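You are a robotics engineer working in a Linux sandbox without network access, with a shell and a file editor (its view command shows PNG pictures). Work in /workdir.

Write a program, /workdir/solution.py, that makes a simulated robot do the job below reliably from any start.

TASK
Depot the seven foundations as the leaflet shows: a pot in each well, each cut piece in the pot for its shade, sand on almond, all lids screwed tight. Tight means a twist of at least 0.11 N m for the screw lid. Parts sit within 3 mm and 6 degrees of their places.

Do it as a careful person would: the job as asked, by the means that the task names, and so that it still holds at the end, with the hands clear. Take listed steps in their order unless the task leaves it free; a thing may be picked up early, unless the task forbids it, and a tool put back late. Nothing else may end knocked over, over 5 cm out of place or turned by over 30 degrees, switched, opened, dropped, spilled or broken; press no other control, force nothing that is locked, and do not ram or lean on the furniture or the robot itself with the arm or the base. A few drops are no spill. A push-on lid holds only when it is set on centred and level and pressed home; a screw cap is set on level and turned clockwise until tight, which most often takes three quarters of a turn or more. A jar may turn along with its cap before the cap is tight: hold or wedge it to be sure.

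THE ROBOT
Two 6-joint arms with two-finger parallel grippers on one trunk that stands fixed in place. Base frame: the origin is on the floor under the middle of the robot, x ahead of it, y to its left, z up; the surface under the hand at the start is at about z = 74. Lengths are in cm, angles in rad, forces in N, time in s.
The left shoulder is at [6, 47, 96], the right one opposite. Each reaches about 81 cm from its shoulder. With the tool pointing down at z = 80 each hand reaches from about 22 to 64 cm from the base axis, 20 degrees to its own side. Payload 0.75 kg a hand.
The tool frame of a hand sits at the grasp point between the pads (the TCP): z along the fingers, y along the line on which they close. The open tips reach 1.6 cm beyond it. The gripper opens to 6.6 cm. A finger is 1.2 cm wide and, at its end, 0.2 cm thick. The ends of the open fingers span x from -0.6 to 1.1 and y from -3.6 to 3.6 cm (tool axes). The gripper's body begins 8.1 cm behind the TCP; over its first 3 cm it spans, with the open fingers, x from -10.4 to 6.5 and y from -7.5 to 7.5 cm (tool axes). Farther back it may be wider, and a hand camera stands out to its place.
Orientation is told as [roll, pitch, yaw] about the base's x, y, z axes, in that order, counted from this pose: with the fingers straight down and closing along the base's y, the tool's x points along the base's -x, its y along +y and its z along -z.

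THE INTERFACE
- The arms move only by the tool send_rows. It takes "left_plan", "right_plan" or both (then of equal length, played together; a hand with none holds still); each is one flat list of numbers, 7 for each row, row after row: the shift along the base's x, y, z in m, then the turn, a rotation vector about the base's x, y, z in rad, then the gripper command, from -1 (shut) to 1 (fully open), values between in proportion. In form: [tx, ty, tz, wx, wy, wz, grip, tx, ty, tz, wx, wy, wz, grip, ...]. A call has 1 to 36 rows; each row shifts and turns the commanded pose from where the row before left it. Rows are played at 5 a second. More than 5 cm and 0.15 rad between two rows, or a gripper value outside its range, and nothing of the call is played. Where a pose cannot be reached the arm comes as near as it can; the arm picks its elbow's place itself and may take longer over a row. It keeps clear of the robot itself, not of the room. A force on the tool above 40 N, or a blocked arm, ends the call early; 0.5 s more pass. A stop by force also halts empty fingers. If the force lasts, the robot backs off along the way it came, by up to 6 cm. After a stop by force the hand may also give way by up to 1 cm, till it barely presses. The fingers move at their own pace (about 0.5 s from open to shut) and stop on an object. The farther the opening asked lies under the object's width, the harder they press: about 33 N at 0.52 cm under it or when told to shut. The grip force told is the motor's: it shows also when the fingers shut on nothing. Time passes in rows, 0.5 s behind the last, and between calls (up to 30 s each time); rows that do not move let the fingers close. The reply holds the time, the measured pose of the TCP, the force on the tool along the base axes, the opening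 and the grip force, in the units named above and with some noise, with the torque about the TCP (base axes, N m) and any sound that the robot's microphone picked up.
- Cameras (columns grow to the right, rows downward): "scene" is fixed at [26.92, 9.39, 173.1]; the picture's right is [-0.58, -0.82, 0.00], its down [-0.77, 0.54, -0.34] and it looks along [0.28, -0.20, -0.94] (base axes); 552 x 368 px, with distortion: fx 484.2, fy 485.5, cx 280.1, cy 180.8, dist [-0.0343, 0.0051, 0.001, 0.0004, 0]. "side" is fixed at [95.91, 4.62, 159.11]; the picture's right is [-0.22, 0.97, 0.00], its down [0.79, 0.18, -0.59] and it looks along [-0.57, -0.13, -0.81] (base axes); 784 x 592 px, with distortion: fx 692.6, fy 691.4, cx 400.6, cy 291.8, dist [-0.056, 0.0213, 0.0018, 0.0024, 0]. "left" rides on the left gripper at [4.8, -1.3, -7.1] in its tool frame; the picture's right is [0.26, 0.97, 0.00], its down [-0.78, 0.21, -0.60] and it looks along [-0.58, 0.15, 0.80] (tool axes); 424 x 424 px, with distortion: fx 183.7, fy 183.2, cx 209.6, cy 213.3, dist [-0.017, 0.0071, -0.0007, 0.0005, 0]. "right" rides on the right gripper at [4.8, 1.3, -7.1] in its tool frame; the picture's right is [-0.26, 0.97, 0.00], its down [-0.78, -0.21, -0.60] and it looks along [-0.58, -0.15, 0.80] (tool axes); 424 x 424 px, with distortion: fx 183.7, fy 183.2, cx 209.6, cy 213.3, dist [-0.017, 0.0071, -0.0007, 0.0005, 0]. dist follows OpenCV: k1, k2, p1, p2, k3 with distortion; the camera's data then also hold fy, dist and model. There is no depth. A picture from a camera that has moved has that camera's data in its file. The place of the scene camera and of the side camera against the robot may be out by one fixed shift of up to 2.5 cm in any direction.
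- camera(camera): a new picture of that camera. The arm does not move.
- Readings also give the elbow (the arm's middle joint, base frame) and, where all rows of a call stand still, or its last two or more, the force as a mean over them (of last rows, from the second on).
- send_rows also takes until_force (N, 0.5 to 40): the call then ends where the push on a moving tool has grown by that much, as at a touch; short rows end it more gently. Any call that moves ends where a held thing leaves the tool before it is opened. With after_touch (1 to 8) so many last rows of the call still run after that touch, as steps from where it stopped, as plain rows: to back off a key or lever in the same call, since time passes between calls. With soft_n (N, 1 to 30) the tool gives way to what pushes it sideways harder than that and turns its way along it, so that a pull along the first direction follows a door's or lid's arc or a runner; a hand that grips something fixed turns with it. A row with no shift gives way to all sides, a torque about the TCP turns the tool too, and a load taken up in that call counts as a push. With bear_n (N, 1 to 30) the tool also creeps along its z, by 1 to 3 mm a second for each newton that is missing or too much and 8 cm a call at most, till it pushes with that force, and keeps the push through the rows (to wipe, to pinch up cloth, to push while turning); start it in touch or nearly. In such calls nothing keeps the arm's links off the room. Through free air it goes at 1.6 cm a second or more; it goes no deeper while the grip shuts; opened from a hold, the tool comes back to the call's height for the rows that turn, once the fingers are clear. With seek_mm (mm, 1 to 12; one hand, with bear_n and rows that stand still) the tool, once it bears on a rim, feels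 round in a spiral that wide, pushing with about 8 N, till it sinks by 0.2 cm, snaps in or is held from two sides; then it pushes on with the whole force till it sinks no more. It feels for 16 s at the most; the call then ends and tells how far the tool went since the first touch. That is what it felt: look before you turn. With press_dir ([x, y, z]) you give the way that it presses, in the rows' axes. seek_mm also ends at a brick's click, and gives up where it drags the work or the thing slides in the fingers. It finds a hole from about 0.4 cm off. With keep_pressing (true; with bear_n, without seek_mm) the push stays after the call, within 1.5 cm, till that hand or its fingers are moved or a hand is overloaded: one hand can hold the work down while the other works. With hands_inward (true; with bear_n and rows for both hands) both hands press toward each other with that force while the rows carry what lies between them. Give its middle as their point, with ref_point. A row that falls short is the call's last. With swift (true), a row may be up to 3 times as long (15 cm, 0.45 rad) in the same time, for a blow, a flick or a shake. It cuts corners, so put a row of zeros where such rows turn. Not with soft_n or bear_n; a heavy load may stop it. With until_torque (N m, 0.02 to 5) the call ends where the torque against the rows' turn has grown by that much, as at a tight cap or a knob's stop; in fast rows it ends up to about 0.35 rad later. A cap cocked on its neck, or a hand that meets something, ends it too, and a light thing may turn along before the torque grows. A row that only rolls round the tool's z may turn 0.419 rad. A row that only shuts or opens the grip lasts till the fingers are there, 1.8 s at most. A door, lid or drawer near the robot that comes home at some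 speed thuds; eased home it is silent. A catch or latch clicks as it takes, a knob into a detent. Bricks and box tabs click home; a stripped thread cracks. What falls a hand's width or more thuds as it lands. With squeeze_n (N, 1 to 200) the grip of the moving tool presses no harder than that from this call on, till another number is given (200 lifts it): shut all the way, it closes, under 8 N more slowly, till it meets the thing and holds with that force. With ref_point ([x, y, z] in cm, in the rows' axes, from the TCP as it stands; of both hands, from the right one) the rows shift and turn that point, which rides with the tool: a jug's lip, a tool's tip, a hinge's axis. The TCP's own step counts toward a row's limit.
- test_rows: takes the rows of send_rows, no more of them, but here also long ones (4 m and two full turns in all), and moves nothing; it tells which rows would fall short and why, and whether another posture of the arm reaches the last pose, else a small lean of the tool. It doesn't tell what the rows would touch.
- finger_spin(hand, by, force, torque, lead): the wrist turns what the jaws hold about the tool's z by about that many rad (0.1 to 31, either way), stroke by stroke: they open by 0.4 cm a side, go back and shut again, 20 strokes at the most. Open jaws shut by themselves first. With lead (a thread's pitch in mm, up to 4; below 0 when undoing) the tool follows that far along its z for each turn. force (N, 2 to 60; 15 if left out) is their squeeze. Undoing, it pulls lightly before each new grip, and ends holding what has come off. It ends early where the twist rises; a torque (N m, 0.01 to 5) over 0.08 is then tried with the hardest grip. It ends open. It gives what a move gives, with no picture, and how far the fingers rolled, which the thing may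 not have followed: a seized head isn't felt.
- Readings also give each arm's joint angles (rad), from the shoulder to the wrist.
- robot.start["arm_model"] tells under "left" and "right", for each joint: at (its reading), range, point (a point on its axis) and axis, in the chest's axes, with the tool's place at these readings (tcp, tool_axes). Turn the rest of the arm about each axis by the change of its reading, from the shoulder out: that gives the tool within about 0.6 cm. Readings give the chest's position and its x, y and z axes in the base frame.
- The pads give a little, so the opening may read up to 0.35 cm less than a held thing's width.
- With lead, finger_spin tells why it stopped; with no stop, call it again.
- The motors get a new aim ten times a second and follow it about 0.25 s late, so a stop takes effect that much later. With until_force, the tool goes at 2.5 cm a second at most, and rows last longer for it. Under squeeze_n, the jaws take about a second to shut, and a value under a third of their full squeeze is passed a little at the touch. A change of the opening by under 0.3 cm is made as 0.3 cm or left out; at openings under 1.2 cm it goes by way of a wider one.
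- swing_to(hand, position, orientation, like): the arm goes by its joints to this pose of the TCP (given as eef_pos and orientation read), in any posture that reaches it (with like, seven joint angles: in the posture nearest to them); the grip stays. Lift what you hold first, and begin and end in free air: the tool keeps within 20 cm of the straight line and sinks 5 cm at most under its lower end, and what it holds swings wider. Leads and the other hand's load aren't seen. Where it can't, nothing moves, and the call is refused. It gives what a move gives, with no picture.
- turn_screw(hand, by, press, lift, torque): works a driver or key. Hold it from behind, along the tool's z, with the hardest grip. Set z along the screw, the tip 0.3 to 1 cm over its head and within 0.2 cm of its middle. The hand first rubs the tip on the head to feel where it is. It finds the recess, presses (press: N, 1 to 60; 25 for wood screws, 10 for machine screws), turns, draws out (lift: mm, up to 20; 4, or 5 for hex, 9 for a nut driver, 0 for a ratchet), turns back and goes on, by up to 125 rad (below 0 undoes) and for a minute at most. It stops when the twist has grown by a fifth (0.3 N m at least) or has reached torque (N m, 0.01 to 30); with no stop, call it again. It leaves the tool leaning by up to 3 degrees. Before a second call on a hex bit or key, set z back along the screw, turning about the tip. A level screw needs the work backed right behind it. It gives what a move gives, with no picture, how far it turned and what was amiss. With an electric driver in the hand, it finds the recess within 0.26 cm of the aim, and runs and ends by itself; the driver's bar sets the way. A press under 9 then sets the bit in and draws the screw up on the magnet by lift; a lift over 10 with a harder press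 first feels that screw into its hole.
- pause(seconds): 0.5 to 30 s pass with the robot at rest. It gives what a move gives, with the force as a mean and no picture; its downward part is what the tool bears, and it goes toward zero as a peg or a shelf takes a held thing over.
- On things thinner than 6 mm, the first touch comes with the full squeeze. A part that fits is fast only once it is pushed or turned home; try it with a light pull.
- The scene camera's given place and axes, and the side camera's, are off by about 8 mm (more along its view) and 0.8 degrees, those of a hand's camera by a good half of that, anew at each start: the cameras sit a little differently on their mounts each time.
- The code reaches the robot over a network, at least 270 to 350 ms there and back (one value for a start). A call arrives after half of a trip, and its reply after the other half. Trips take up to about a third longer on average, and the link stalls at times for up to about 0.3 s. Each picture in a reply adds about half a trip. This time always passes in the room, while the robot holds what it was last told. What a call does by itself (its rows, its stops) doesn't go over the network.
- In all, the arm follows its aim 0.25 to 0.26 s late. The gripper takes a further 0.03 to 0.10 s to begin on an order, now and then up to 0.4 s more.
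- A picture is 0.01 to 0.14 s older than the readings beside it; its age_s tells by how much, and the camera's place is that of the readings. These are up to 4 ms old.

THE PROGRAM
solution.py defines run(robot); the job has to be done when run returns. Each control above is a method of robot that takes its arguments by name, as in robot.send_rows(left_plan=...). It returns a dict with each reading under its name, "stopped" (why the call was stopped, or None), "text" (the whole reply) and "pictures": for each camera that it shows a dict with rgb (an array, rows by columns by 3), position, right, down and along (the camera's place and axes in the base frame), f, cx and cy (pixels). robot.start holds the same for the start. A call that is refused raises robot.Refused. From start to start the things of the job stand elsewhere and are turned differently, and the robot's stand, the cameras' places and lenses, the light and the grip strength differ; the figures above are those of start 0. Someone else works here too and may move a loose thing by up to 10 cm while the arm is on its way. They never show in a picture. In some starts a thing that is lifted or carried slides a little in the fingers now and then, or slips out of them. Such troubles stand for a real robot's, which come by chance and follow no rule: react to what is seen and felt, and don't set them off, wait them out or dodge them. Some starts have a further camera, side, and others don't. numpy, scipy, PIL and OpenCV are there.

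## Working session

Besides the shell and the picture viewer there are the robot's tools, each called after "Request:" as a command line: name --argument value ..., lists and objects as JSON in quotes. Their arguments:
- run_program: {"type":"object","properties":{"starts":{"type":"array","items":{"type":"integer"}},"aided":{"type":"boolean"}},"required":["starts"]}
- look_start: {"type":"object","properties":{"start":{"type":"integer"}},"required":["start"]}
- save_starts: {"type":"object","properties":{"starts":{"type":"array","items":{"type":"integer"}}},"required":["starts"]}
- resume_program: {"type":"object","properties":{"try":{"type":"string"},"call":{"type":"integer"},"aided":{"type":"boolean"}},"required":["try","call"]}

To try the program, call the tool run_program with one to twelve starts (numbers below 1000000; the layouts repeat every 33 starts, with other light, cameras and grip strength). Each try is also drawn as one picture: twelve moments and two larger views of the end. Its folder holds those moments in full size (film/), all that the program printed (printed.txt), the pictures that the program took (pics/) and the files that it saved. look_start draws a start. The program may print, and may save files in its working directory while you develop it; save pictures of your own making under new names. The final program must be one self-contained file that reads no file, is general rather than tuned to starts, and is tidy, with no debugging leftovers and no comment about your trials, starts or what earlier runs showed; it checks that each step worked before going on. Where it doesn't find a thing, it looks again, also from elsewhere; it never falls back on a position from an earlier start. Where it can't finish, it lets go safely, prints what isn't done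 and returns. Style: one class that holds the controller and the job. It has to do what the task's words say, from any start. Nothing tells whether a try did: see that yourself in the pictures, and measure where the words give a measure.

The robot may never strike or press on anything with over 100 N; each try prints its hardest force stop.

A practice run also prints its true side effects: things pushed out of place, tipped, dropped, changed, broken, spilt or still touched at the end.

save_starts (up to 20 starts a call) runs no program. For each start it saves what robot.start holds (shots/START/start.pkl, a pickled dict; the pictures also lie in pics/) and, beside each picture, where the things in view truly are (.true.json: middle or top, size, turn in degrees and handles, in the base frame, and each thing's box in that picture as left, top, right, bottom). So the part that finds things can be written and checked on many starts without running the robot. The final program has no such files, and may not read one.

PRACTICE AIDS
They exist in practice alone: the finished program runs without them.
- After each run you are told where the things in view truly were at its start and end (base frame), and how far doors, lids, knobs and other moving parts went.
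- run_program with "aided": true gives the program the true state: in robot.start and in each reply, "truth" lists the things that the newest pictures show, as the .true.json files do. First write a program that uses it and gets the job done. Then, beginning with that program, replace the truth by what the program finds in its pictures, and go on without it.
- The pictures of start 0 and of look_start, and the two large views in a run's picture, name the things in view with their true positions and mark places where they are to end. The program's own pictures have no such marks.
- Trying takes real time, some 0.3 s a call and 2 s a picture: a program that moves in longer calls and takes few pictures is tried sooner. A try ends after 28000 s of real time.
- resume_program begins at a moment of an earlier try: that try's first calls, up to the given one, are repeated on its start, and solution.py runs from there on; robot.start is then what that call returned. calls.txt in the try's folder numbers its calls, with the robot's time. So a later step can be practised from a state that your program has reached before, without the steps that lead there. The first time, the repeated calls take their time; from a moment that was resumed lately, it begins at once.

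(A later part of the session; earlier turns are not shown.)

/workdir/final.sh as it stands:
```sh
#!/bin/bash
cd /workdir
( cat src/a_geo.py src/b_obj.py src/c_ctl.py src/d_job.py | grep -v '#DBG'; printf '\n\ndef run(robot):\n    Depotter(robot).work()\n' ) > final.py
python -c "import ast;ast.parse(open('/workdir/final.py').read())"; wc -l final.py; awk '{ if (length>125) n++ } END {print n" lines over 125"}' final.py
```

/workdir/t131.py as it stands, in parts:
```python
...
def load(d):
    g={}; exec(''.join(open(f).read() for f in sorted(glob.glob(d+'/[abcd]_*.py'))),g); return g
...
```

```bash
cd /workdir && rm -rf src_bak11 && cp -r src src_bak11 && ./final.sh && python chk.py; cp final.py solution.py; md5sum solution.py; diff <(cat src_bak10/c_ctl.py src_bak10/d_job.py | grep -v '#DBG') <(cat src/c_ctl.py src/d_job.py | grep -v '#DBG')
```

```text
1841 final.py
 lines over 125
unused def __init__
agreement unused {'score', 'count'}
self attrs undefined set()
robot attrs {'start', 'send_rows', 'camera', 'Refused'}
fields never read {None}
1191e96ecf1654c942286c3f919b92a1  solution.py
198c198
<     def ease(self, arm, goal, level, heights, tries, check=None):
---
>     def ease(self, arm, goal, level, heights, tries, check=None, guided=-np.inf):
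202c202,204
<         centred.  Now and then check may measure the goal anew.  Returns the joints at which the arm rests, or None.
---
>         centred.  While it is too high, check may measure the goal anew.  The longer it has been below the height
>         from which on it is guided, the less exact it need be.  Returns the joints at which the arm rests, or None
>         if the tries run out or the thing does not follow the wrist.
204c206
<         rest = arm.q.copy()
---
>         start, rest, leeway, too_high = arm.q, arm.q.copy(), level, True
206c208
<             if check and count % 6 == 5:
---
>             if check and too_high and count % 6 == 5:
210c212,213
<             if aside < level and not (too_low or too_high) and count >= 2:
---
>             leeway += 0.2 * max(guided + miss[2], 0)
>             if aside < leeway and not (too_low or too_high) and count >= 2:
212c215
<             if norm(miss) > 1:
---
>             if norm(miss) > 1 or np.abs(arm.q - start)[3:5].max() > 0.045:
642,649c645,648
<     def note_placed(self, arm, thing, well):
<         """Note a piece as lying in the well's pot or a lid as sitting on it.  The next look at it checks that."""
<         thing.loose = False
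<         if thing.kind is LID:
<             well.lid, thing.pose = thing, shifted(well.pot.pose, (POT_HEIGHT - LID_START) * Z)
<         else:
<             well.lookout = arm, self.tool(arm)
<             well.pieces.append(thing)
---
>     def note_filled(self, arm, piece, well):
>         """Note a piece as lying in the well's pot.  The next look at it checks that."""
>         piece.loose, well.lookout = False, (arm, self.tool(arm))
>         well.pieces.append(piece)
663c662,665
<                 return self.note_placed(arm, carried, well)
---
>                 if carried.kind is not LID:
>                     return self.note_filled(arm, carried, well)
>                 if well.pieces:
>                     return self.check_lid(arm, carried, well)
809c811
<         self.note_placed(arm, piece, well)
---
>         self.note_filled(arm, piece, well)
847,859c849,876
<         """Centre the held lid and bring its skirt just over the neck.  Returns the joints at rest there, or None."""
<         for _ in range(2):
<             self.check_hold(arm)
<             if not self.feel_rim(arm, top):
<                 break
<             for height in (0.8, 0.35):
<                 goal = self.aim_lid(arm, well)
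<                 self.move(arm, pose(goal + height * Z, top[:3, :3]) @ inv(arm.hold), step=0.7, hold=2)
<             rest = self.ease(arm, goal, 0.06, (-0.4, 0.06), 120, partial(self.aim_lid, arm, well))
<             if rest is not None:
<                 return rest
<             self.move(arm, shifted(top, 1.6 * Z) @ inv(arm.hold), hold=2)
<         return None
---
>         """Centre the held lid and bring its skirt just over the neck.  Returns the joints at rest there, or None.
> 
>         A lid that gets stuck there may have caught the thread, so it is only eased back and not lifted again.
>         """
>         self.check_hold(arm)
>         if not self.feel_rim(arm, top):
>             return None
>         for height in (0.8, 0.35):
>             goal = self.aim_lid(arm, well)
>             self.move(arm, pose(goal + height * Z, top[:3, :3]) @ inv(arm.hold), step=0.7, hold=2)
>         rest = self.ease(arm, goal, 0.06, (-0.4, 0.06), 150, partial(self.aim_lid, arm, well), guided=0.06)
>         if rest is None and norm(self.held_pose(arm)[:3, 3] - goal) < 0.8:
>             rest = self.ease(arm, goal, 0.06, (-0.4, 0.5), 30)
>             return arm.q if rest is None else rest
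>         return rest
> 
>     def check_lid(self, arm, lid, well):
>         """Look at a lid that has come down on a pot.  If it has shifted the piece, take it off again."""
>         view, seat = self.look(arm), shifted(well.pose, (POT_HEIGHT - LID_START) * Z)
>         fit = find_lid(view, seat)
>         if fit.score < LID.clear:
>             raise self.Lost(lid)
>         well.lid, lid.loose, lid.pose = lid, False, pose((*fit.pose[:2, 3], seat[2, 3]))
>         well.set_ons += 1
>         under = find_under(view, lid.pose, well.pieces[-1])
>         centred = under.matched > 8 and norm((under.pose - lid.pose)[:2, 3]) < 0.21
>         if not centred and well.set_ons <= 3 and self.take_off(well):
>             self.centre(well)
862,863c879,880
<         """Let a lid settle on the thread by itself.  If that shifts the piece, take the lid off again."""
<         rim, piece = shifted(well.pose, POT_HEIGHT * Z), well.pieces[-1]
---
>         """Let a lid settle on the thread by itself."""
>         rim = shifted(well.pose, POT_HEIGHT * Z)
873,888c890,892
<             return False
<         self.let_go(arm, rest, 2.0)
<         view = self.look(arm)
<         fit = find_lid(view, shifted(top, -LID_START * Z))
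<         if fit.score < LID.clear:
<             raise self.Lost(lid)
<         self.note_placed(arm, lid, well)
<         lid.pose[:2, 3] = fit.pose[:2, 3]
<         under = find_under(view, lid.pose, piece)
<         well.set_ons += 1
<         if well.set_ons > 3 or under.matched > 8 and norm((under.pose - lid.pose)[:2, 3]) < 0.21:
<             return True
<         if not self.take_off(well):
<             return True
<         self.centre(well)
<         return False
---
>         else:
>             self.let_go(arm, rest, 2.0)
>             self.check_lid(arm, lid, well)
1026c1030,1032
<         return bool(well.lid or self.place_lid(well)) and self.tighten(well)
---
>         if not well.lid:
>             self.place_lid(well)
>         return bool(well.lid) and self.tighten(well)
```

Request:
run_program --starts '[306,307,308,309,310,311,312,313,314,315,316,317]'

```text
start 306: the program ran to its end; ended at 2389 s after 1346 calls; force stops 0; side effects: none; picture: runs/049_start306/film.png
truly, at the start (base frame, cm): square pot middle [51.9, 32.3, 75.2], turned -78.0 degrees; square pot middle [47.1, 21.3, 76.0], turned 69.0 degrees; square pot middle [67.2, 19.6, 75.2], turned -50.0 degrees; square pot middle [37.1, 3.0, 76.0], turned 126.0 degrees; square pot middle [31.2, 15.5, 75.7], turned -126.0 degrees; square pot middle [32.6, 27.2, 75.2], turned -39.0 degrees; cut cocoa piece middle [57.6, 9.5, 81.6], turned -90.0 degrees; cut chestnut piece middle [57.6, 4.5, 81.5], turned -90.0 degrees; cut amber piece middle [57.6, -0.5, 81.5], turned -90.0 degrees; cut toffee piece middle [57.6, -5.5, 81.5], turned -90.0 degrees; cut honey piece middle [57.6, -10.5, 81.5], turned -90.0 degrees; cut almond piece middle [57.6, -15.5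, 81.5], turned -90.0 degrees; cut sand piece middle [57.6, -20.5, 81.5], turned -90.0 degrees; screw lid middle [46.9, -40.0, 74.5], turned 69.0 degrees; screw lid middle [50.0, -29.8, 75.3], turned -90.0 degrees; screw lid middle [43.2, -29.8, 75.3], turned -90.0 degrees
truly, at the end (base frame, cm): square pot middle [48.0, 10.3, 76.4], turned -91.0 degrees; square pot middle [48.0, -2.3, 76.4], turned 88.0 degrees; square pot middle [47.9, -8.6, 76.4], turned -92.0 degrees; square pot middle [47.9, -21.2, 76.4], turned 88.0 degrees; square pot middle [48.0, -14.9, 76.4], turned -180.0 degrees; square pot middle [48.0, 4.0, 76.4], turned -91.0 degrees; cut cocoa piece middle [47.9, 10.4, 76.2], turned -91.0 degrees; cut chestnut piece middle [48.1, 4.0, 76.2], turned -74.0 degrees; cut amber piece middle [47.9, -2.4, 76.2], turned -84.0 degrees; cut toffee piece middle [47.8, -8.7, 76.2], turned -84.0 degrees; cut honey piece middle [47.9, -14.9, 76.2], turned -110.0 degrees; cut almond piece middle [47.8, -21.3, 76.2], turned 175.0 degrees; cut sand piece middle [47.9, -21.1, 77.1], turned 150.0 degrees; screw lid middle [47.9, -21.2, 77.5], turned 98.0 degrees; screw lid middle [48.0, -14.9, 77.5], turned 150.0 degrees; screw lid middle [47.9, -8.6, 77.5], turned 88.0 degrees
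All pieces are in their pots and all lids are tight.

start 307: the program ran to its end; ended at 1991 s after 1165 calls; force stops 0; side effects: none; picture: runs/049_start307/film.png
truly, at the start (base frame, cm): square pot middle [39.6, 28.5, 75.2], turned -157.0 degrees; square pot middle [38.9, 19.6, 76.0], turned -165.0 degrees; square pot middle [31.5, 4.9, 75.7], turned 44.0 degrees; square pot middle [51.2, 30.0, 75.2], turned -2.0 degrees; square pot middle [60.5, 24.7, 75.6], turned 58.0 degrees; square pot middle [35.3, -4.2, 76.0], turned 168.0 degrees; cut cocoa piece middle [57.6, 9.5, 81.6], turned -90.0 degrees; cut chestnut piece middle [57.6, 4.5, 81.5], turned -90.0 degrees; cut amber piece middle [57.6, -0.5, 81.5], turned -90.0 degrees; cut toffee piece middle [57.6, -5.5, 81.5], turned -90.0 degrees; cut honey piece middle [57.6, -10.5, 81.5], turned -90.0 degrees; cut almond piece middle [57.6, -15.5, 81.5], turned -90.0 degrees; cut sand piece middle [57.6, -20.5, 81.5], turned -90.0 degrees; screw lid middle [59.0, -27.6, 75.3], turned -179.0 degrees; screw lid middle [50.7, -31.4, 75.3], turned 25.0 degrees; screw lid middle [43.2, -29.8, 75.3], turned -90.0 degrees
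truly, at the end (base frame, cm): square pot middle [48.0, 4.0, 76.4], turned 178.0 degrees; square pot middle [48.0, -8.6, 76.4], turned 178.0 degrees; square pot middle [47.9, -14.9, 76.4], turned -2.0 degrees; square pot middle [48.0, 10.3, 76.4], turned -2.0 degrees; square pot middle [48.0, -2.3, 76.4], turned -2.0 degrees; square pot middle [47.9, -21.2, 76.4], turned 88.0 degrees; cut cocoa piece middle [48.0, 10.3, 76.2], turned -91.0 degrees; cut chestnut piece middle [48.0, 4.0, 76.2], turned -101.0 degrees; cut amber piece middle [47.9, -2.3, 76.2], turned -101.0 degrees; cut toffee piece middle [47.9, -8.7, 76.2], turned -93.0 degrees; cut honey piece middle [47.9, -15.0, 76.2], turned -113.0 degrees; cut almond piece middle [48.0, -21.2, 76.2], turned 168.0 degrees; cut sand piece middle [48.0, -21.2, 77.1], turned 148.0 degrees; screw lid middle [48.0, -8.6, 77.5], turned 179.0 degrees; screw lid middle [47.9, -21.2, 77.5], turned 24.0 degrees; screw lid middle [47.9, -14.9, 77.5], turned 99.0 degrees
All pieces are in their pots and all lids are tight.

start 308: the program ran to its end; ended at 2891 s after 1418 calls; force stops 2, the hardest at 49 N; side effects: none; picture: runs/049_start308/film.png
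truly, at the start (base frame, cm): square pot middle [28.7, 12.7, 75.2], turned -92.0 degrees; square pot middle [30.4, 18.3, 75.2], turned -2.0 degrees; square pot middle [43.2, 24.1, 75.7], turned -110.0 degrees; square pot middle [55.4, 19.6, 76.0], turned 133.0 degrees; square pot middle [42.3, 31.9, 75.2], turned -152.0 degrees; square pot middle [30.2, -21.1, 75.2], turned 89.0 degrees; cut cocoa piece middle [57.6, 9.5, 81.6], turned -90.0 degrees; cut chestnut piece middle [57.6, 4.5, 81.5], turned -90.0 degrees; cut amber piece middle [57.6, -0.5, 81.5], turned -90.0 degrees; cut toffee piece middle [57.6, -5.5, 81.5], turned -90.0 degrees; cut honey piece middle [57.6, -10.5, 81.5], turned -90.0 degrees; cut almond piece middle [57.6, -15.5, 81.5], turned -90.0 degrees; cut sand piece middle [57.6, -20.5, 81.5], turned -90.0 degrees; screw lid middle [58.6, -38.9, 74.5], turned -2.0 degrees; screw lid middle [50.0, -29.8, 75.3], turned -90.0 degrees; screw lid middle [43.2, -28.0, 75.3], turned 170.0 degrees
truly, at the end (base frame, cm): square pot middle [48.0, -14.9, 76.4], turned 180.0 degrees; square pot middle [48.0, -8.6, 76.4], turned -1.0 degrees; square pot middle [48.0, 4.0, 76.4], turned 179.0 degrees; square pot middle [48.0, -2.3, 76.4], turned 89.0 degrees; square pot middle [48.0, 10.3, 76.4], turned 179.0 degrees; square pot middle [55.6, -29.8, 76.6], turned -98.0 degrees; cut cocoa piece middle [48.0, 10.3, 76.2], turned -72.0 degrees; cut chestnut piece middle [48.0, 4.0, 76.2], turned -129.0 degrees; cut amber piece middle [48.0, -2.3, 76.2], turned -83.0 degrees; cut toffee piece middle [47.8, -8.7, 76.2], turned -92.0 degrees; cut honey piece middle [47.9, -15.0, 76.2], turned 9.0 degrees; cut almond piece middle [54.8, -29.7, 76.2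], turned -98.0 degrees; cut sand piece middle [57.7, -20.4, 81.5], turned -90.0 degrees; screw lid middle [58.6, -38.9, 74.5], turned -2.0 degrees; screw lid middle [48.0, -8.6, 77.5], turned -151.0 degrees; screw lid middle [48.0, 4.0, 77.5], turned 151.0 degrees
Not done - almond well: almond piece, sand piece, lid, tightening

start 309: the program ran to its end; ended at 2518 s after 1179 calls; force stops 1, the hardest at 40 N; side effects: none; picture: runs/049_start309/film.png
truly, at the start (base frame, cm): square pot middle [42.5, 27.1, 75.2], turned -78.0 degrees; square pot middle [60.0, 23.8, 75.2], turned 176.0 degrees; square pot middle [48.0, 13.7, 76.0], turned -124.0 degrees; square pot middle [36.4, -8.1, 76.0], turned 159.0 degrees; square pot middle [36.4, 13.1, 76.0], turned 106.0 degrees; square pot middle [35.5, 4.7, 76.0], turned -107.0 degrees; cut cocoa piece middle [57.6, 4.5, 81.6], turned -90.0 degrees; cut chestnut piece middle [57.6, -0.5, 81.5], turned -90.0 degrees; cut amber piece middle [57.6, -5.5, 81.5], turned -90.0 degrees; cut toffee piece middle [57.6, -10.5, 81.5], turned -90.0 degrees; cut honey piece middle [57.6, -15.5, 81.5], turned -90.0 degrees; cut almond piece middle [57.6, -20.5, 81.5], turned -90.0 degrees; cut sand piece middle [57.6, -25.5, 81.5], turned -90.0 degrees; screw lid middle [29.5, -23.2, 74.5], turned 22.0 degrees; screw lid middle [50.0, -34.8, 75.3], turned -90.0 degrees; screw lid middle [43.2, -34.8, 75.3], turned -90.0 degrees
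truly, at the end (base frame, cm): square pot middle [48.0, 5.3, 76.4], turned 178.0 degrees; square pot middle [46.3, -2.8, 77.1], turned 36.0 degrees; square pot middle [48.0, -13.6, 76.4], turned 178.0 degrees; square pot middle [47.9, -26.2, 76.4], turned 89.0 degrees; square pot middle [48.0, -7.3, 76.4], turned 88.0 degrees; square pot middle [47.9, -19.9, 76.4], turned 178.0 degrees; cut cocoa piece middle [47.9, 5.4, 76.2], turned -71.0 degrees; cut chestnut piece middle [46.1, -2.5, 76.9], turned -104.0 degrees; cut amber piece middle [47.9, -7.3, 76.2], turned -111.0 degrees; cut toffee piece middle [48.0, -13.6, 76.2], turned -82.0 degrees; cut honey piece middle [48.0, -19.9, 76.2], turned 180.0 degrees; cut almond piece middle [47.9, -26.3, 76.2], turned 19.0 degrees; cut sand piece middle [47.8, -26.2, 77.1], turned 49.0 degrees; screw lid middle [48.0, -7.3, 77.5], turned -170.0 degrees; screw lid middle [48.0, -13.6, 77.5], turned 147.0 degrees; screw lid middle [47.9, -19.9, 77.5], turned 0.0 degrees
Not done - chestnut well: chestnut piece, lid, tightening

start 310: the program ran to its end; ended at 2431 s after 1302 calls; force stops 0; side effects: none; picture: runs/049_start310/film.png
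truly, at the start (base frame, cm): square pot middle [33.2, -5.9, 76.0], turned 6.0 degrees; square pot middle [43.3, 19.6, 76.0], turned 133.0 degrees; square pot middle [29.7, 8.3, 75.2], turned -36.0 degrees; square pot middle [46.4, 33.8, 75.2], turned 85.0 degrees; square pot middle [30.3, 15.5, 75.2], turned 102.0 degrees; square pot middle [33.2, 29.9, 75.2], turned -97.0 degrees; cut cocoa piece middle [57.6, 9.5, 81.6], turned -90.0 degrees; cut chestnut piece middle [57.6, 4.5, 81.5], turned -90.0 degrees; cut amber piece middle [57.6, -0.5, 81.5], turned -90.0 degrees; cut toffee piece middle [57.6, -5.5, 81.5], turned -90.0 degrees; cut honey piece middle [57.6, -10.5, 81.5], turned -90.0 degrees; cut almond piece middle [57.6, -15.5, 81.5], turned -90.0 degrees; cut sand piece middle [57.6, -20.5, 81.5], turned -90.0 degrees; screw lid middle [35.0, -34.3, 75.1], turned 135.0 degrees; screw lid middle [50.0, -29.8, 75.3], turned -90.0 degrees; screw lid middle [43.2, -29.8, 75.3], turned -90.0 degrees
truly, at the end (base frame, cm): square pot middle [47.9, -21.2, 76.4], turned -91.0 degrees; square pot middle [48.0, -2.3, 76.4], turned 88.0 degrees; square pot middle [48.0, -14.9, 76.4], turned -92.0 degrees; square pot middle [48.0, 10.3, 76.4], turned 89.0 degrees; square pot middle [48.0, -8.6, 76.4], turned 88.0 degrees; square pot middle [48.0, 4.0, 76.4], turned 178.0 degrees; cut cocoa piece middle [48.0, 10.3, 76.2], turned -90.0 degrees; cut chestnut piece middle [48.1, 4.1, 76.2], turned -71.0 degrees; cut amber piece middle [48.0, -2.4, 76.2], turned -63.0 degrees; cut toffee piece middle [47.9, -8.6, 76.2], turned -63.0 degrees; cut honey piece middle [47.9, -14.9, 76.2], turned -112.0 degrees; cut almond piece middle [47.8, -21.3, 76.2],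 turned 175.0 degrees; cut sand piece middle [47.9, -21.3, 77.1], turned 148.0 degrees; screw lid middle [47.9, -21.2, 77.5], turned -161.0 degrees; screw lid middle [48.0, -8.6, 77.5], turned 147.0 degrees; screw lid middle [48.0, -14.9, 77.5], turned 88.0 degrees
All pieces are in their pots and all lids are tight.

start 311: the program ran to its end; ended at 2086 s after 1237 calls; force stops 0; side effects: none; picture: runs/049_start311/film.png
truly, at the start (base frame, cm): square pot middle [52.8, 30.4, 75.2], turned -110.0 degrees; square pot middle [62.3, 29.1, 75.2], turned 169.0 degrees; square pot middle [43.7, 34.7, 75.2], turned -22.0 degrees; square pot middle [29.3, 21.1, 75.2], turned -105.0 degrees; square pot middle [44.1, 27.5, 75.2], turned -64.0 degrees; square pot middle [35.8, 9.7, 76.0], turned 31.0 degrees; cut cocoa piece middle [57.6, 9.5, 81.6], turned -90.0 degrees; cut chestnut piece middle [57.6, 4.5, 81.5], turned -90.0 degrees; cut amber piece middle [57.6, -0.5, 81.5], turned -90.0 degrees; cut toffee piece middle [57.6, -5.5, 81.5], turned -90.0 degrees; cut honey piece middle [57.6, -10.5, 81.5], turned -90.0 degrees; cut almond piece middle [57.6, -15.5, 81.5], turned -90.0 degrees; cut sand piece middle [57.6, -20.5, 81.5], turned -90.0 degrees; screw lid middle [51.4, -39.6, 74.5], turned 48.0 degrees; screw lid middle [49.3, -31.5, 75.3], turned 26.0 degrees; screw lid middle [43.2, -29.8, 75.3], turned -90.0 degrees
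truly, at the end (base frame, cm): square pot middle [48.0, 4.0, 76.4], turned 178.0 degrees; square pot middle [48.0, -2.3, 76.4], turned 89.0 degrees; square pot middle [48.0, 10.3, 76.4], turned -92.0 degrees; square pot middle [48.0, -14.9, 76.4], turned 178.0 degrees; square pot middle [48.0, -8.6, 76.4], turned -92.0 degrees; square pot middle [47.9, -21.2, 76.4], turned -2.0 degrees; cut cocoa piece middle [48.1, 10.3, 76.2], turned -91.0 degrees; cut chestnut piece middle [48.1, 4.1, 76.2], turned -132.0 degrees; cut amber piece middle [47.9, -2.4, 76.2], turned -84.0 degrees; cut toffee piece middle [47.9, -8.6, 76.2], turned -92.0 degrees; cut honey piece middle [48.0, -14.9, 76.2], turned -112.0 degrees; cut sand piece middle [47.9, -21.4, 77.1], turned 9.0 degrees; screw lid middle [47.9, -21.2, 77.5], turned 45.0 degrees; screw lid middle [48.0, -14.9, 77.5], turned -102.0 degrees; screw lid middle [48.0, -8.6, 77.5], turned 97.0 degrees; screw lid middle [48.0, -2.3, 77.5], turned -151.0 degrees
All pieces are in their pots and all lids are tight.

start 312: the program ran to its end; ended at 2081 s after 1156 calls; force stops 0; side effects: none; picture: runs/049_start312/film.png
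truly, at the start (base frame, cm): square pot middle [64.0, 21.9, 75.2], turned -176.0 degrees; square pot middle [38.0, 8.8, 76.0], turned -154.0 degrees; square pot middle [38.9, 24.4, 75.2], turned 173.0 degrees; square pot middle [28.7, -6.4, 75.2], turned 95.0 degrees; square pot middle [33.3, -27.4, 76.0], turned 177.0 degrees; square pot middle [36.4, 0.2, 76.0], turned -84.0 degrees; cut cocoa piece middle [57.6, 4.5, 81.6], turned -90.0 degrees; cut chestnut piece middle [57.6, -0.5, 81.5], turned -90.0 degrees; cut amber piece middle [57.6, -5.5, 81.5], turned -90.0 degrees; cut toffee piece middle [57.6, -10.5, 81.5], turned -90.0 degrees; cut honey piece middle [57.6, -15.5, 81.5], turned -90.0 degrees; cut almond piece middle [57.6, -20.5, 81.5], turned -90.0 degrees; cut sand piece middle [57.6, -25.5, 81.5], turned -90.0 degrees; screw lid middle [48.7, -44.2, 74.5], turned -2.0 degrees; screw lid middle [50.0, -34.8, 75.3], turned -90.0 degrees; screw lid middle [43.2, -34.8, 75.3], turned -90.0 degrees
truly, at the end (base frame, cm): square pot middle [48.0, -1.0, 76.4], turned 89.0 degrees; square pot middle [48.0, -7.3, 76.4], turned 178.0 degrees; square pot middle [48.0, 5.3, 76.4], turned 0.0 degrees; square pot middle [48.0, -19.9, 76.4], turned -1.0 degrees; square pot middle [48.0, -26.2, 76.4], turned 178.0 degrees; square pot middle [48.0, -13.6, 76.4], turned 179.0 degrees; cut cocoa piece middle [48.0, 5.3, 76.2], turned -97.0 degrees; cut chestnut piece middle [47.9, -0.9, 76.2], turned -65.0 degrees; cut amber piece middle [48.1, -7.3, 76.2], turned -82.0 degrees; cut toffee piece middle [48.0, -13.7, 76.2], turned -112.0 degrees; cut honey piece middle [48.1, -19.8, 76.2], turned 179.0 degrees; cut almond piece middle [47.9, -26.3,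 76.2], turned 128.0 degrees; cut sand piece middle [47.9, -26.4, 77.1], turned 159.0 degrees; screw lid middle [48.0, -26.2, 77.5], turned 85.0 degrees; screw lid middle [48.0, -7.3, 77.5], turned 148.0 degrees; screw lid middle [48.0, -13.6, 77.5], turned 101.0 degrees
All pieces are in their pots and all lids are tight.

start 313: the program ran to its end; ended at 2060 s after 1223 calls; force stops 0; side effects: none; picture: runs/049_start313/film.png
truly, at the start (base frame, cm): square pot middle [57.2, 18.5, 75.7], turned -89.0 degrees; square pot middle [43.1, 14.8, 76.0], turned -88.0 degrees; square pot middle [44.9, 23.0, 75.2], turned -140.0 degrees; square pot middle [38.1, -9.2, 76.0], turned -131.0 degrees; square pot middle [31.6, 6.3, 75.7], turned 69.0 degrees; square pot middle [38.2, -18.3, 76.0], turned 50.0 degrees; cut cocoa piece middle [57.6, 4.5, 81.6], turned -90.0 degrees; cut chestnut piece middle [57.6, -0.5, 81.5], turned -90.0 degrees; cut amber piece middle [57.6, -5.5, 81.5], turned -90.0 degrees; cut toffee piece middle [57.6, -10.5, 81.5], turned -90.0 degrees; cut honey piece middle [57.6, -15.5, 81.5], turned -90.0 degrees; cut almond piece middle [57.6, -20.5, 81.5], turned -90.0 degrees; cut sand piece middle [57.6, -25.5, 81.5], turned -90.0 degrees; screw lid middle [68.7, -42.1, 74.5], turned 28.0 degrees; screw lid middle [50.0, -34.8, 75.3], turned -90.0 degrees; screw lid middle [44.2, -37.3, 75.3], turned -146.0 degrees
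truly, at the end (base frame, cm): square pot middle [48.0, -1.0, 76.4], turned 178.0 degrees; square pot middle [47.9, -7.3, 76.4], turned 88.0 degrees; square pot middle [48.0, 5.3, 76.4], turned 178.0 degrees; square pot middle [47.9, -19.9, 76.4], turned 178.0 degrees; square pot middle [47.9, -13.6, 76.4], turned -1.0 degrees; square pot middle [47.9, -26.2, 76.4], turned -2.0 degrees; cut cocoa piece middle [47.9, 5.3, 76.2], turned -67.0 degrees; cut chestnut piece middle [47.9, -1.0, 76.2], turned -82.0 degrees; cut amber piece middle [47.8, -7.4, 76.2], turned -82.0 degrees; cut toffee piece middle [47.9, -13.6, 76.2], turned -112.0 degrees; cut honey piece middle [47.9, -19.8, 76.2], turned 178.0 degrees; cut sand piece middle [47.9, -26.4, 77.1], turned 58.0 degrees; screw lid middle [47.9, -19.9, 77.5], turned 138.0 degrees; screw lid middle [48.0, -1.0, 77.5], turned 177.0 degrees; screw lid middle [47.9, -13.6, 77.5], turned 52.0 degrees; screw lid middle [47.9, -26.2, 77.5], turned -167.0 degrees
All pieces are in their pots and all lids are tight.

start 314: the program ran to its end; ended at 2134 s after 1226 calls; force stops 0; side effects: none; picture: runs/049_start314/film.png
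truly, at the start (base frame, cm): square pot middle [56.8, 18.8, 76.0], turned -86.0 degrees; square pot middle [44.6, 21.3, 76.0], turned 80.0 degrees; square pot middle [54.9, 27.3, 75.2], turned -21.0 degrees; square pot middle [37.1, 22.9, 75.9], turned 149.0 degrees; square pot middle [32.1, 10.5, 75.8], turned 82.0 degrees; square pot middle [30.6, -9.9, 75.6], turned -110.0 degrees; cut cocoa piece middle [57.6, 9.5, 81.6], turned -90.0 degrees; cut chestnut piece middle [57.6, 4.5, 81.5], turned -90.0 degrees; cut amber piece middle [57.6, -0.5, 81.5], turned -90.0 degrees; cut toffee piece middle [57.6, -5.5, 81.5], turned -90.0 degrees; cut honey piece middle [57.6, -10.5, 81.5], turned -90.0 degrees; cut almond piece middle [57.6, -15.5, 81.5], turned -90.0 degrees; cut sand piece middle [57.6, -20.5, 81.5], turned -90.0 degrees; screw lid middle [56.7, -25.9, 75.3], turned 105.0 degrees; screw lid middle [50.0, -29.8, 75.3], turned -90.0 degrees; screw lid middle [44.8, -29.1, 75.3], turned -90.0 degrees
truly, at the end (base frame, cm): square pot middle [47.9, -8.6, 76.4], turned -91.0 degrees; square pot middle [47.9, -2.3, 76.4], turned 88.0 degrees; square pot middle [48.0, 10.3, 76.4], turned -1.0 degrees; square pot middle [47.9, 4.0, 76.4], turned 178.0 degrees; square pot middle [47.9, -15.0, 76.4], turned 0.0 degrees; square pot middle [47.9, -21.2, 76.4], turned 178.0 degrees; cut cocoa piece middle [47.8, 10.4, 76.2], turned -102.0 degrees; cut chestnut piece middle [47.8, 3.9, 76.2], turned -64.0 degrees; cut amber piece middle [47.9, -2.4, 76.2], turned -83.0 degrees; cut toffee piece middle [47.8, -8.6, 76.2], turned -92.0 degrees; cut honey piece middle [47.9, -15.0, 76.2], turned 168.0 degrees; cut almond piece middle [47.9, -21.3, 76.2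], turned 170.0 degrees; cut sand piece middle [47.8, -21.4, 77.1], turned 150.0 degrees; screw lid middle [47.9, -8.6, 77.5], turned 46.0 degrees; screw lid middle [47.9, -21.2, 77.5], turned 139.0 degrees; screw lid middle [47.9, -15.0, 77.5], turned 126.0 degrees
All pieces are in their pots and all lids are tight.

start 315: the program ran to its end; ended at 1975 s after 1152 calls; force stops 0; side effects: none; picture: runs/049_start315/film.png
truly, at the start (base frame, cm): square pot middle [32.1, 22.2, 75.8], turned -13.0 degrees; square pot middle [57.4, 17.7, 76.0], turned -27.0 degrees; square pot middle [64.7, 26.6, 75.2], turned 126.0 degrees; square pot middle [37.9, -9.7, 76.0], turned -157.0 degrees; square pot middle [31.5, 9.5, 75.7], turned -151.0 degrees; square pot middle [47.8, 29.5, 75.2], turned -119.0 degrees; cut cocoa piece middle [57.6, 9.5, 81.6], turned -90.0 degrees; cut chestnut piece middle [57.6, 4.5, 81.5], turned -90.0 degrees; cut amber piece middle [57.6, -0.5, 81.5], turned -90.0 degrees; cut toffee piece middle [57.6, -5.5, 81.5], turned -90.0 degrees; cut honey piece middle [57.6, -10.5, 81.5], turned -90.0 degrees; cut almond piece middle [57.6, -15.5, 81.5], turned -90.0 degrees; cut sand piece middle [57.6, -20.5, 81.5], turned -90.0 degrees; screw lid middle [32.1, -20.6, 75.1], turned -17.0 degrees; screw lid middle [50.0, -29.8, 75.3], turned -90.0 degrees; screw lid middle [43.2, -29.8, 75.3], turned -90.0 degrees
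truly, at the end (base frame, cm): square pot middle [48.0, -2.3, 76.4], turned 90.0 degrees; square pot middle [47.9, -8.6, 76.4], turned -92.0 degrees; square pot middle [48.0, 4.0, 76.4], turned 89.0 degrees; square pot middle [47.9, -21.2, 76.4], turned 178.0 degrees; square pot middle [47.9, -14.9, 76.4], turned 88.0 degrees; square pot middle [48.0, 10.4, 76.4], turned -90.0 degrees; cut cocoa piece middle [47.9, 10.3, 76.2], turned -91.0 degrees; cut chestnut piece middle [48.0, 3.9, 76.2], turned -134.0 degrees; cut amber piece middle [47.8, -2.4, 76.2], turned -99.0 degrees; cut toffee piece middle [47.8, -8.6, 76.2], turned -92.0 degrees; cut sand piece middle [47.9, -21.4, 77.1], turned 158.0 degrees; screw lid middle [48.0, 4.0, 77.5], turned -41.0 degrees; screw lid middle [47.9, -14.9, 77.5], turned 161.0 degrees; screw lid middle [47.9, -8.6, 77.5], turned 92.0 degrees; screw lid middle [47.9, -21.2, 77.5], turned 41.0 degrees; screw lid middle [48.0, 10.4, 77.5], turned 24.0 degrees
All pieces are in their pots and all lids are tight.

start 316: the program ran to its end; ended at 2431 s after 1304 calls; force stops 0; side effects: none; picture: runs/049_start316/film.png
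truly, at the start (base frame, cm): square pot middle [71.9, 25.2, 75.2], turned -35.0 degrees; square pot middle [48.7, 20.7, 76.0], turned 120.0 degrees; square pot middle [30.0, 17.7, 75.2], turned 25.0 degrees; square pot middle [58.5, 31.6, 75.2], turned -156.0 degrees; square pot middle [36.3, 30.4, 75.2], turned -92.0 degrees; square pot middle [34.2, -3.7, 76.0], turned -100.0 degrees; cut cocoa piece middle [57.6, 9.5, 81.6], turned -90.0 degrees; cut chestnut piece middle [57.6, 4.5, 81.5], turned -90.0 degrees; cut amber piece middle [57.6, -0.5, 81.5], turned -90.0 degrees; cut toffee piece middle [57.6, -5.5, 81.5], turned -90.0 degrees; cut honey piece middle [57.6, -10.5, 81.5], turned -90.0 degrees; cut almond piece middle [57.6, -15.5, 81.5], turned -90.0 degrees; cut sand piece middle [57.6, -20.5, 81.5], turned -90.0 degrees; screw lid middle [38.1, -15.6, 75.3], turned 93.0 degrees; screw lid middle [50.0, -29.8, 75.3], turned -90.0 degrees; screw lid middle [43.2, -29.8, 75.3], turned -90.0 degrees
truly, at the end (base frame, cm): square pot middle [48.0, -2.3, 76.4], turned -92.0 degrees; square pot middle [48.0, -8.6, 76.4], turned 88.0 degrees; square pot middle [47.9, -14.9, 76.4], turned -2.0 degrees; square pot middle [48.0, 10.3, 76.4], turned 178.0 degrees; square pot middle [48.0, 4.0, 76.4], turned 178.0 degrees; square pot middle [47.9, -21.2, 76.4], turned 178.0 degrees; cut cocoa piece middle [48.1, 10.2, 76.2], turned -72.0 degrees; cut chestnut piece middle [47.9, 4.1, 76.2], turned -120.0 degrees; cut amber piece middle [48.0, -2.4, 76.2], turned -53.0 degrees; cut toffee piece middle [47.9, -8.8, 76.2], turned -92.0 degrees; cut honey piece middle [47.9, -14.9, 76.2], turned 8.0 degrees; cut almond piece middle [47.8, -21.2, 76.2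], turned 37.0 degrees; cut sand piece middle [47.8, -21.1, 77.1], turned 9.0 degrees; screw lid middle [48.0, 10.3, 77.5], turned 143.0 degrees; screw lid middle [48.0, -2.3, 77.5], turned 161.0 degrees; screw lid middle [48.0, -8.6, 77.5], turned 116.0 degrees
All pieces are in their pots and all lids are tight.

start 317: the program ran to its end; ended at 2446 s after 1381 calls; force stops 0; side effects: none; picture: runs/049_start317/film.png
truly, at the start (base frame, cm): square pot middle [50.8, 29.2, 75.2], turned 169.0 degrees; square pot middle [51.9, 23.6, 75.7], turned 163.0 degrees; square pot middle [41.6, 32.6, 75.2], turned -150.0 degrees; square pot middle [34.7, 13.8, 76.0], turned -78.0 degrees; square pot middle [65.4, 27.9, 75.2], turned 173.0 degrees; square pot middle [30.4, -4.4, 75.2], turned 176.0 degrees; cut cocoa piece middle [57.6, 9.5, 81.6], turned -90.0 degrees; cut chestnut piece middle [57.6, 4.5, 81.5], turned -90.0 degrees; cut amber piece middle [57.6, -0.5, 81.5], turned -90.0 degrees; cut toffee piece middle [57.6, -5.5, 81.5], turned -90.0 degrees; cut honey piece middle [57.6, -10.5, 81.5], turned -90.0 degrees; cut almond piece middle [57.6, -15.5, 81.5], turned -90.0 degrees; cut sand piece middle [57.6, -20.5, 81.5], turned -90.0 degrees; screw lid middle [57.2, -42.6, 74.5], turned -146.0 degrees; screw lid middle [50.0, -29.8, 75.3], turned -90.0 degrees; screw lid middle [43.1, -31.9, 75.3], turned -52.0 degrees
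truly, at the end (base frame, cm): square pot middle [48.0, 4.0, 76.4], turned 89.0 degrees; square pot middle [48.0, -8.6, 76.4], turned -2.0 degrees; square pot middle [48.1, 10.3, 76.4], turned 179.0 degrees; square pot middle [48.0, -14.9, 76.4], turned -91.0 degrees; square pot middle [48.0, -2.3, 76.4], turned 178.0 degrees; square pot middle [47.9, -21.2, 76.4], turned 88.0 degrees; cut cocoa piece middle [48.1, 10.4, 76.2], turned -72.0 degrees; cut chestnut piece middle [47.9, 4.0, 76.2], turned -117.0 degrees; cut amber piece middle [48.1, -1.9, 76.2], turned -91.0 degrees; cut toffee piece middle [47.9, -8.6, 76.2], turned -76.0 degrees; cut honey piece middle [47.8, -14.9, 76.2], turned -111.0 degrees; cut almond piece middle [47.8, -21.2, 76.2], turned 168.0 degrees; cut sand piece middle [47.8, -21.2, 77.1], turned 149.0 degrees; screw lid middle [47.9, -21.2, 77.5], turned -128.0 degrees; screw lid middle [48.0, -2.3, 77.5], turned 178.0 degrees; screw lid middle [48.0, -8.6, 77.5], turned 128.0 degrees
All pieces are in their pots and all lids are tight.
```

```bash
cd /workdir; for s in runs/049_start*; do echo $s $(tail -2 $s/printed.txt); done
```

```text
runs/049_start306 All pieces are in their pots and all lids are tight.
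runs/049_start307 All pieces are in their pots and all lids are tight.
runs/049_start308 Not done - almond well: almond piece, sand piece, lid, tightening
runs/049_start309 Not done - chestnut well: chestnut piece, lid, tightening
runs/049_start310 All pieces are in their pots and all lids are tight.
runs/049_start311 All pieces are in their pots and all lids are tight.
runs/049_start312 All pieces are in their pots and all lids are tight.
runs/049_start313 All pieces are in their pots and all lids are tight.
runs/049_start314 All pieces are in their pots and all lids are tight.
runs/049_start315 All pieces are in their pots and all lids are tight.
runs/049_start316 All pieces are in their pots and all lids are tight.
runs/049_start317 All pieces are in their pots and all lids are tight.
```

```bash
cd /workdir && cat runs/049_start308/printed.txt | head; cat > t142.py <<'P'
import json,glob,sys,numpy as np,cv2
run=sys.argv[1]; d=glob.glob(f'runs/{run}')[0]
fs=sorted(glob.glob(d+'/pics/*.json'),key=lambda f:int(f.split('/')[-1].split('_')[0])); fs=[f for f in fs if not f.split('/')[-1].startswith('000')]
calls=[l.split() for l in open(d+'/calls.txt')]; cams=[c for c in calls if c[-1]=='camera']
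assert len(fs)==len(cams),(len(fs),len(cams))
if len(sys.argv)==2 or sys.argv[2]=='list':
    a,b=(int(sys.argv[3]),int(sys.argv[4])) if len(sys.argv)>3 else (0,9999)
    for i,(f,c) in enumerate(zip(fs,cams)):
        if a<=int(c[0])<=b:
            j=json.load(open(f)); p=np.array(j['position']); al=np.array(j['along']); q=p+al*10
            print(c[0],c[1],f.split('/')[-1][:-5],q.round(1),round(np.degrees(np.arccos(-al[2]))))
else:
    want=[int(x) for x in sys.argv[3:]]; ims=[]
    for f,c in zip(fs,cams):
        if int(c[0]) in want:
            im=cv2.imread(f[:-4]+'png'); im=cv2.resize(im[90:330,90:330],(320,320),interpolation=cv2.INTER_CUBIC) if sys.argv[2]=='zoom' else cv2.resize(im,(320,320),interpolation=cv2.INTER_AREA)
            cv2.putText(im,c[0],(4,16),0,.6,(0,255,255),2); ims.append(im)
    while len(ims)%4: ims.append(ims[0]*0)
    cv2.imwrite('v/a.png',np.vstack([np.hstack(ims[i:i+4]) for i in range(0,len(ims),4)]))
P
python t142.py 049_start308 list 36 700 | awk '{printf "%s | ", $0} NR%3==0 {print ""}'
```

```text
Not done - almond well: almond piece, sand piece, lid, tightening
37 89.8 048_right [ 30.5 -19.7  79.3] 36 | 43 100.2 055_right [ 30.4 -19.7  77.8] 37 | 45 106.7 058_right [ 49.3 -21.6  79. ] 41 | 
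53 122.1 068_right [ 49.  -21.7  79.6] 36 | 55 128.8 071_right [28.8 13.9 80.4] 60 | 64 143.8 082_right [28.9 13.5 77.6] 60 | 
66 151.6 085_right [ 48.8 -15.3  79.3] 66 | 74 167.1 094_right [ 49.  -15.   80.2] 60 | 77 180.0 098_left [30.6 16.8 79.2] 38 | 
83 190.2 105_left [30.7 16.9 77.8] 38 | 85 196.5 108_left [36.5 -2.1 77.5] 37 | 91 214.9 115_right [37.  -0.6 80.2] 37 | 
96 223.6 121_right [37.1 -0.2 78.7] 37 | 98 228.2 123_right [49.1 -8.8 79.4] 41 | 107 245.0 133_right [49.  -9.  79.4] 36 | 
110 256.1 137_left [56.5 19.  81.2] 62 | 118 270.2 146_left [56.5 19.2 79.1] 62 | 120 275.3 148_left [48.2 -3.2 79.4] 68 | 
128 290.5 157_left [48.2 -3.3 80.6] 61 | 130 296.2 160_left [44.7 24.2 80.2] 46 | 135 304.9 165_left [44.6 24.1 78.5] 47 | 
137 310.6 167_left [48.4  2.7 79.7] 50 | 145 326.1 176_left [48.3  2.4 79.6] 43 | 147 331.4 179_left [43.1 31.2 79.6] 38 | 
151 338.9 183_left [37.7 33.8 89.9] 38 | 153 343.1 185_left [42.8 32.8 89.4] 37 | 155 347.4 187_left [48.9 29.9 90. ] 38 | 
157 351.7 190_left [42.8 31.2 89.9] 38 | 159 356.1 192_left [49.  26.6 79.4] 38 | 164 364.8 197_left [48.9 26.4 77.5] 38 | 
166 369.5 199_left [48.3  9.  79.5] 44 | 175 386.0 209_left [48.3  8.7 79.5] 37 | 178 399.2 213_left [56.6 10.1 84.2] 12 | 
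186 425.9 222_left [46.6 10.5 80. ] 12 | 188 428.3 224_left [46.6 10.5 78.8] 12 | 205 447.9 242_left [46.5 10.5 81. ] 11 | 
207 450.4 244_left [41.8 13.6 81.1] 11 | 209 454.0 246_left [51.1  7.3 81.1] 11 | 211 457.0 248_left [56.4  4.6 84. ] 11 | 
218 482.1 256_left [46.9  5.1 79.7] 10 | 220 484.5 258_left [47.2  5.  78.7] 10 | 245 512.9 285_left [47.1  4.9 81. ] 9 | 
247 515.4 287_left [44.2  9.4 81.1] 9 | 249 519.0 289_left [50.1  0.2 81.2] 9 | 254 541.2 295_right [56.4 -0.8 84.1] 6 | 
259 552.3 300_right [46.9 -2.9 79.5] 7 | 261 554.8 302_right [46.7 -3.1 78.3] 7 | 280 576.4 322_right [47.1 -2.9 80.8] 7 | 
282 579.0 324_right [41.7 -4.  80.8] 7 | 286 597.5 328_right [56.5 -6.4 83.8] 10 | 292 609.7 335_right [46.8 -9.5 79.6] 12 | 
294 612.1 337_right [46.8 -9.7 78.5] 11 | 304 624.2 347_right [46.8 -9.4 80.9] 11 | 306 626.6 349_right [ 42.4 -12.6  80.9] 12 | 
308 629.0 351_right [ 47.7 -15.   81. ] 12 | 312 647.3 356_right [ 56.2 -10.6  83.8] 10 | 318 669.3 362_right [ 48.4 -16.4  79.6] 11 | 
320 671.8 365_right [ 48.4 -16.1  78.7] 11 | 336 690.6 381_right [ 48.4 -16.   80.9] 11 | 338 693.1 383_right [ 47.1 -10.7  80.5] 11 | 
340 696.7 385_right [ 49.3 -21.4  80.6] 11 | 343 711.5 389_right [ 56.4 -15.2  84.1] 11 | 351 735.8 397_right [ 48.8 -22.3  79.8] 11 | 
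353 738.2 399_right [ 48.7 -22.2  78.5] 11 | 361 747.9 407_right [ 48.7 -22.2  80.7] 11 | 363 750.4 410_right [ 45.5 -17.6  80.7] 11 | 
365 754.0 412_right [ 51.7 -26.8  80.6] 11 | 367 759.4 414_right [ 48.8 -20.8  79.2] 37 | 376 775.4 423_right [ 48.6 -22.2  80.6] 11 | 
378 777.9 425_right [ 45.6 -17.6  80.7] 11 | 380 781.5 427_right [ 51.7 -26.6  80.8] 11 | 384 790.9 432_right [ 43.4 -23.8  89.9] 37 | 
386 795.1 434_right [ 47.9 -20.   89.6] 36 | 388 799.4 436_right [ 53.5 -17.7  89.9] 37 | 390 803.6 438_right [ 48.3 -21.6  89.9] 37 | 
392 813.8 440_right [ 50.4 -27.7  77.2] 11 | 397 822.6 445_right [ 50.1 -27.6  77.3] 11 | 403 843.1 452_right [ 51.3 -25.7  77.2] 11 | 
409 864.7 458_right [ 50.1 -26.9  77.1] 7 | 411 869.4 460_right [ 51.7 -27.7  77.8] 11 | 415 879.9 464_right [ 47.3 -28.8  90.1] 37 | 
417 884.1 467_right [ 52.1 -25.8  89.7] 35 | 419 888.4 469_right [ 58.2 -23.9  89.8] 37 | 421 892.7 471_right [ 52.3 -27.1  90. ] 37 | 
423 903.2 473_right [ 50.8 -27.6  77.5] 11 | 429 923.7 479_right [ 51.5 -25.1  77.3] 11 | 432 938.0 483_right [ 51.3 -27.5  77.6] 11 | 
438 959.4 489_right [ 52.  -25.7  77.5] 11 | 440 961.9 491_right [ 52.7 -25.1  77.5] 10 | 447 977.3 498_right [ 48.4 -29.   89.9] 37 | 
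449 981.6 500_right [ 53.4 -25.9  89.8] 36 | 451 985.8 503_right [ 59.4 -24.2  89.9] 37 | 453 990.1 505_right [ 53.6 -27.5  89.9] 37 | 
455 1001.8 507_right [ 52.  -27.3  77.6] 11 | 460 1011.9 512_right [ 51.9 -27.8  77. ] 11 | 466 1034.8 519_right [ 52.4 -27.2  77.2] 11 | 
472 1057.6 525_right [ 52.7 -26.9  77.2] 12 | 480 1077.2 533_right [ 50.3 -28.9  89.5] 37 | 482 1081.4 535_right [ 55.2 -25.7  89.9] 36 | 
484 1087.9 537_right [ 55.5 -27.3  90. ] 37 | 487 1103.1 541_right [ 54.2 -25.9  77.3] 10 | 493 1125.2 547_right [ 53.6 -26.9  77.1] 11 | 
498 1137.7 552_right [ 55.1 -27.4  77. ] 11 | 504 1158.3 558_right [ 54.7 -25.5  77.9] 10 | 511 1176.0 566_right [ 51.4 -28.1  90. ] 37 | 
513 1180.2 568_right [ 56.4 -25.2  89.6] 36 | 515 1186.8 570_right [ 56.8 -26.8  90.2] 37 | 517 1195.5 572_right [ 56.4 -27.2  77.2] 11 | 
523 1215.4 578_right [ 54.7 -26.   77.3] 11 | 529 1247.6 585_right [ 56.8 -27.2  77.7] 38 | 535 1264.8 591_right [ 56.2 -25.2  77.9] 11 | 
539 1276.6 595_right [ 52.4 -28.   89.9] 37 | 541 1280.8 597_right [ 57.4 -25.1  89.6] 36 | 543 1287.3 599_right [ 57.7 -26.6  90.3] 37 | 
545 1296.5 601_right [ 56.8 -27.2  77.1] 11 | 551 1316.8 608_right [ 55.7 -25.7  77.3] 11 | 555 1328.9 612_right [ 52.1 -27.8  90. ] 36 | 
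557 1333.2 614_right [ 57.2 -25.   89.6] 36 | 559 1339.9 616_right [ 57.6 -26.6  89.9] 37 | 562 1355.6 619_right [ 43.4 -15.8  78.6] 11 | 
566 1367.7 623_right [ 41.1 -19.3  90.1] 37 | 568 1372.0 625_right [ 44.9 -15.   89.2] 36 | 570 1376.2 627_right [ 50.4 -11.7  89.9] 37 | 
572 1380.5 629_right [ 45.8 -16.2  90. ] 37 | 574 1393.9 632_right [ 43.9 -19.8  78.4] 10 | 582 1411.1 640_right [ 44.1 -20.   78.3] 12 | 
589 1426.5 647_right [ 43.6 -20.5  78.4] 10 | 591 1433.0 649_right [ 44.3 -19.8  78.3] 12 | 599 1452.0 657_right [ 40.8 -23.2  90.1] 37 | 
601 1456.3 660_right [ 45.2 -19.4  89.3] 36 | 603 1460.6 662_right [ 51.  -16.8  89.8] 37 | 605 1464.8 664_right [ 45.7 -20.6  90.1] 37 | 
608 1480.4 667_right [ 44.2 -20.   78.4] 10 | 614 1494.5 673_right [ 44.  -20.   78.3] 12 | 618 1505.8 677_right [ 41.1 -23.5  89.6] 36 | 
620 1510.1 679_right [ 45.6 -19.4  89.8] 36 | 622 1514.5 681_right [ 51.  -16.7  89.9] 37 | 624 1518.8 683_right [ 46.1 -20.9  90.1] 37 | 
627 1538.8 687_left [30.9 -6.7 77.8] 48 | 638 1557.5 698_left [36.8  3.9 77.2] 40 | 643 1568.7 703_left [35.   3.8 77.4] 13 | 
648 1581.9 708_left [46.4 10.5 79.7] 12 | 653 1590.1 713_left [46.6  9.8 78.8] 11 | 655 1592.3 715_left [46.6 10.3 78.9] 12 | 
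662 1600.8 722_left [46.7 10.5 78.3] 11 | 669 1608.7 729_left [46.7 10.5 78.1] 11 | 675 1616.0 735_left [46.7 10.5 80. ] 11 | 
678 1631.8 739_left [48.3 11.2 79.7] 36 | 
```

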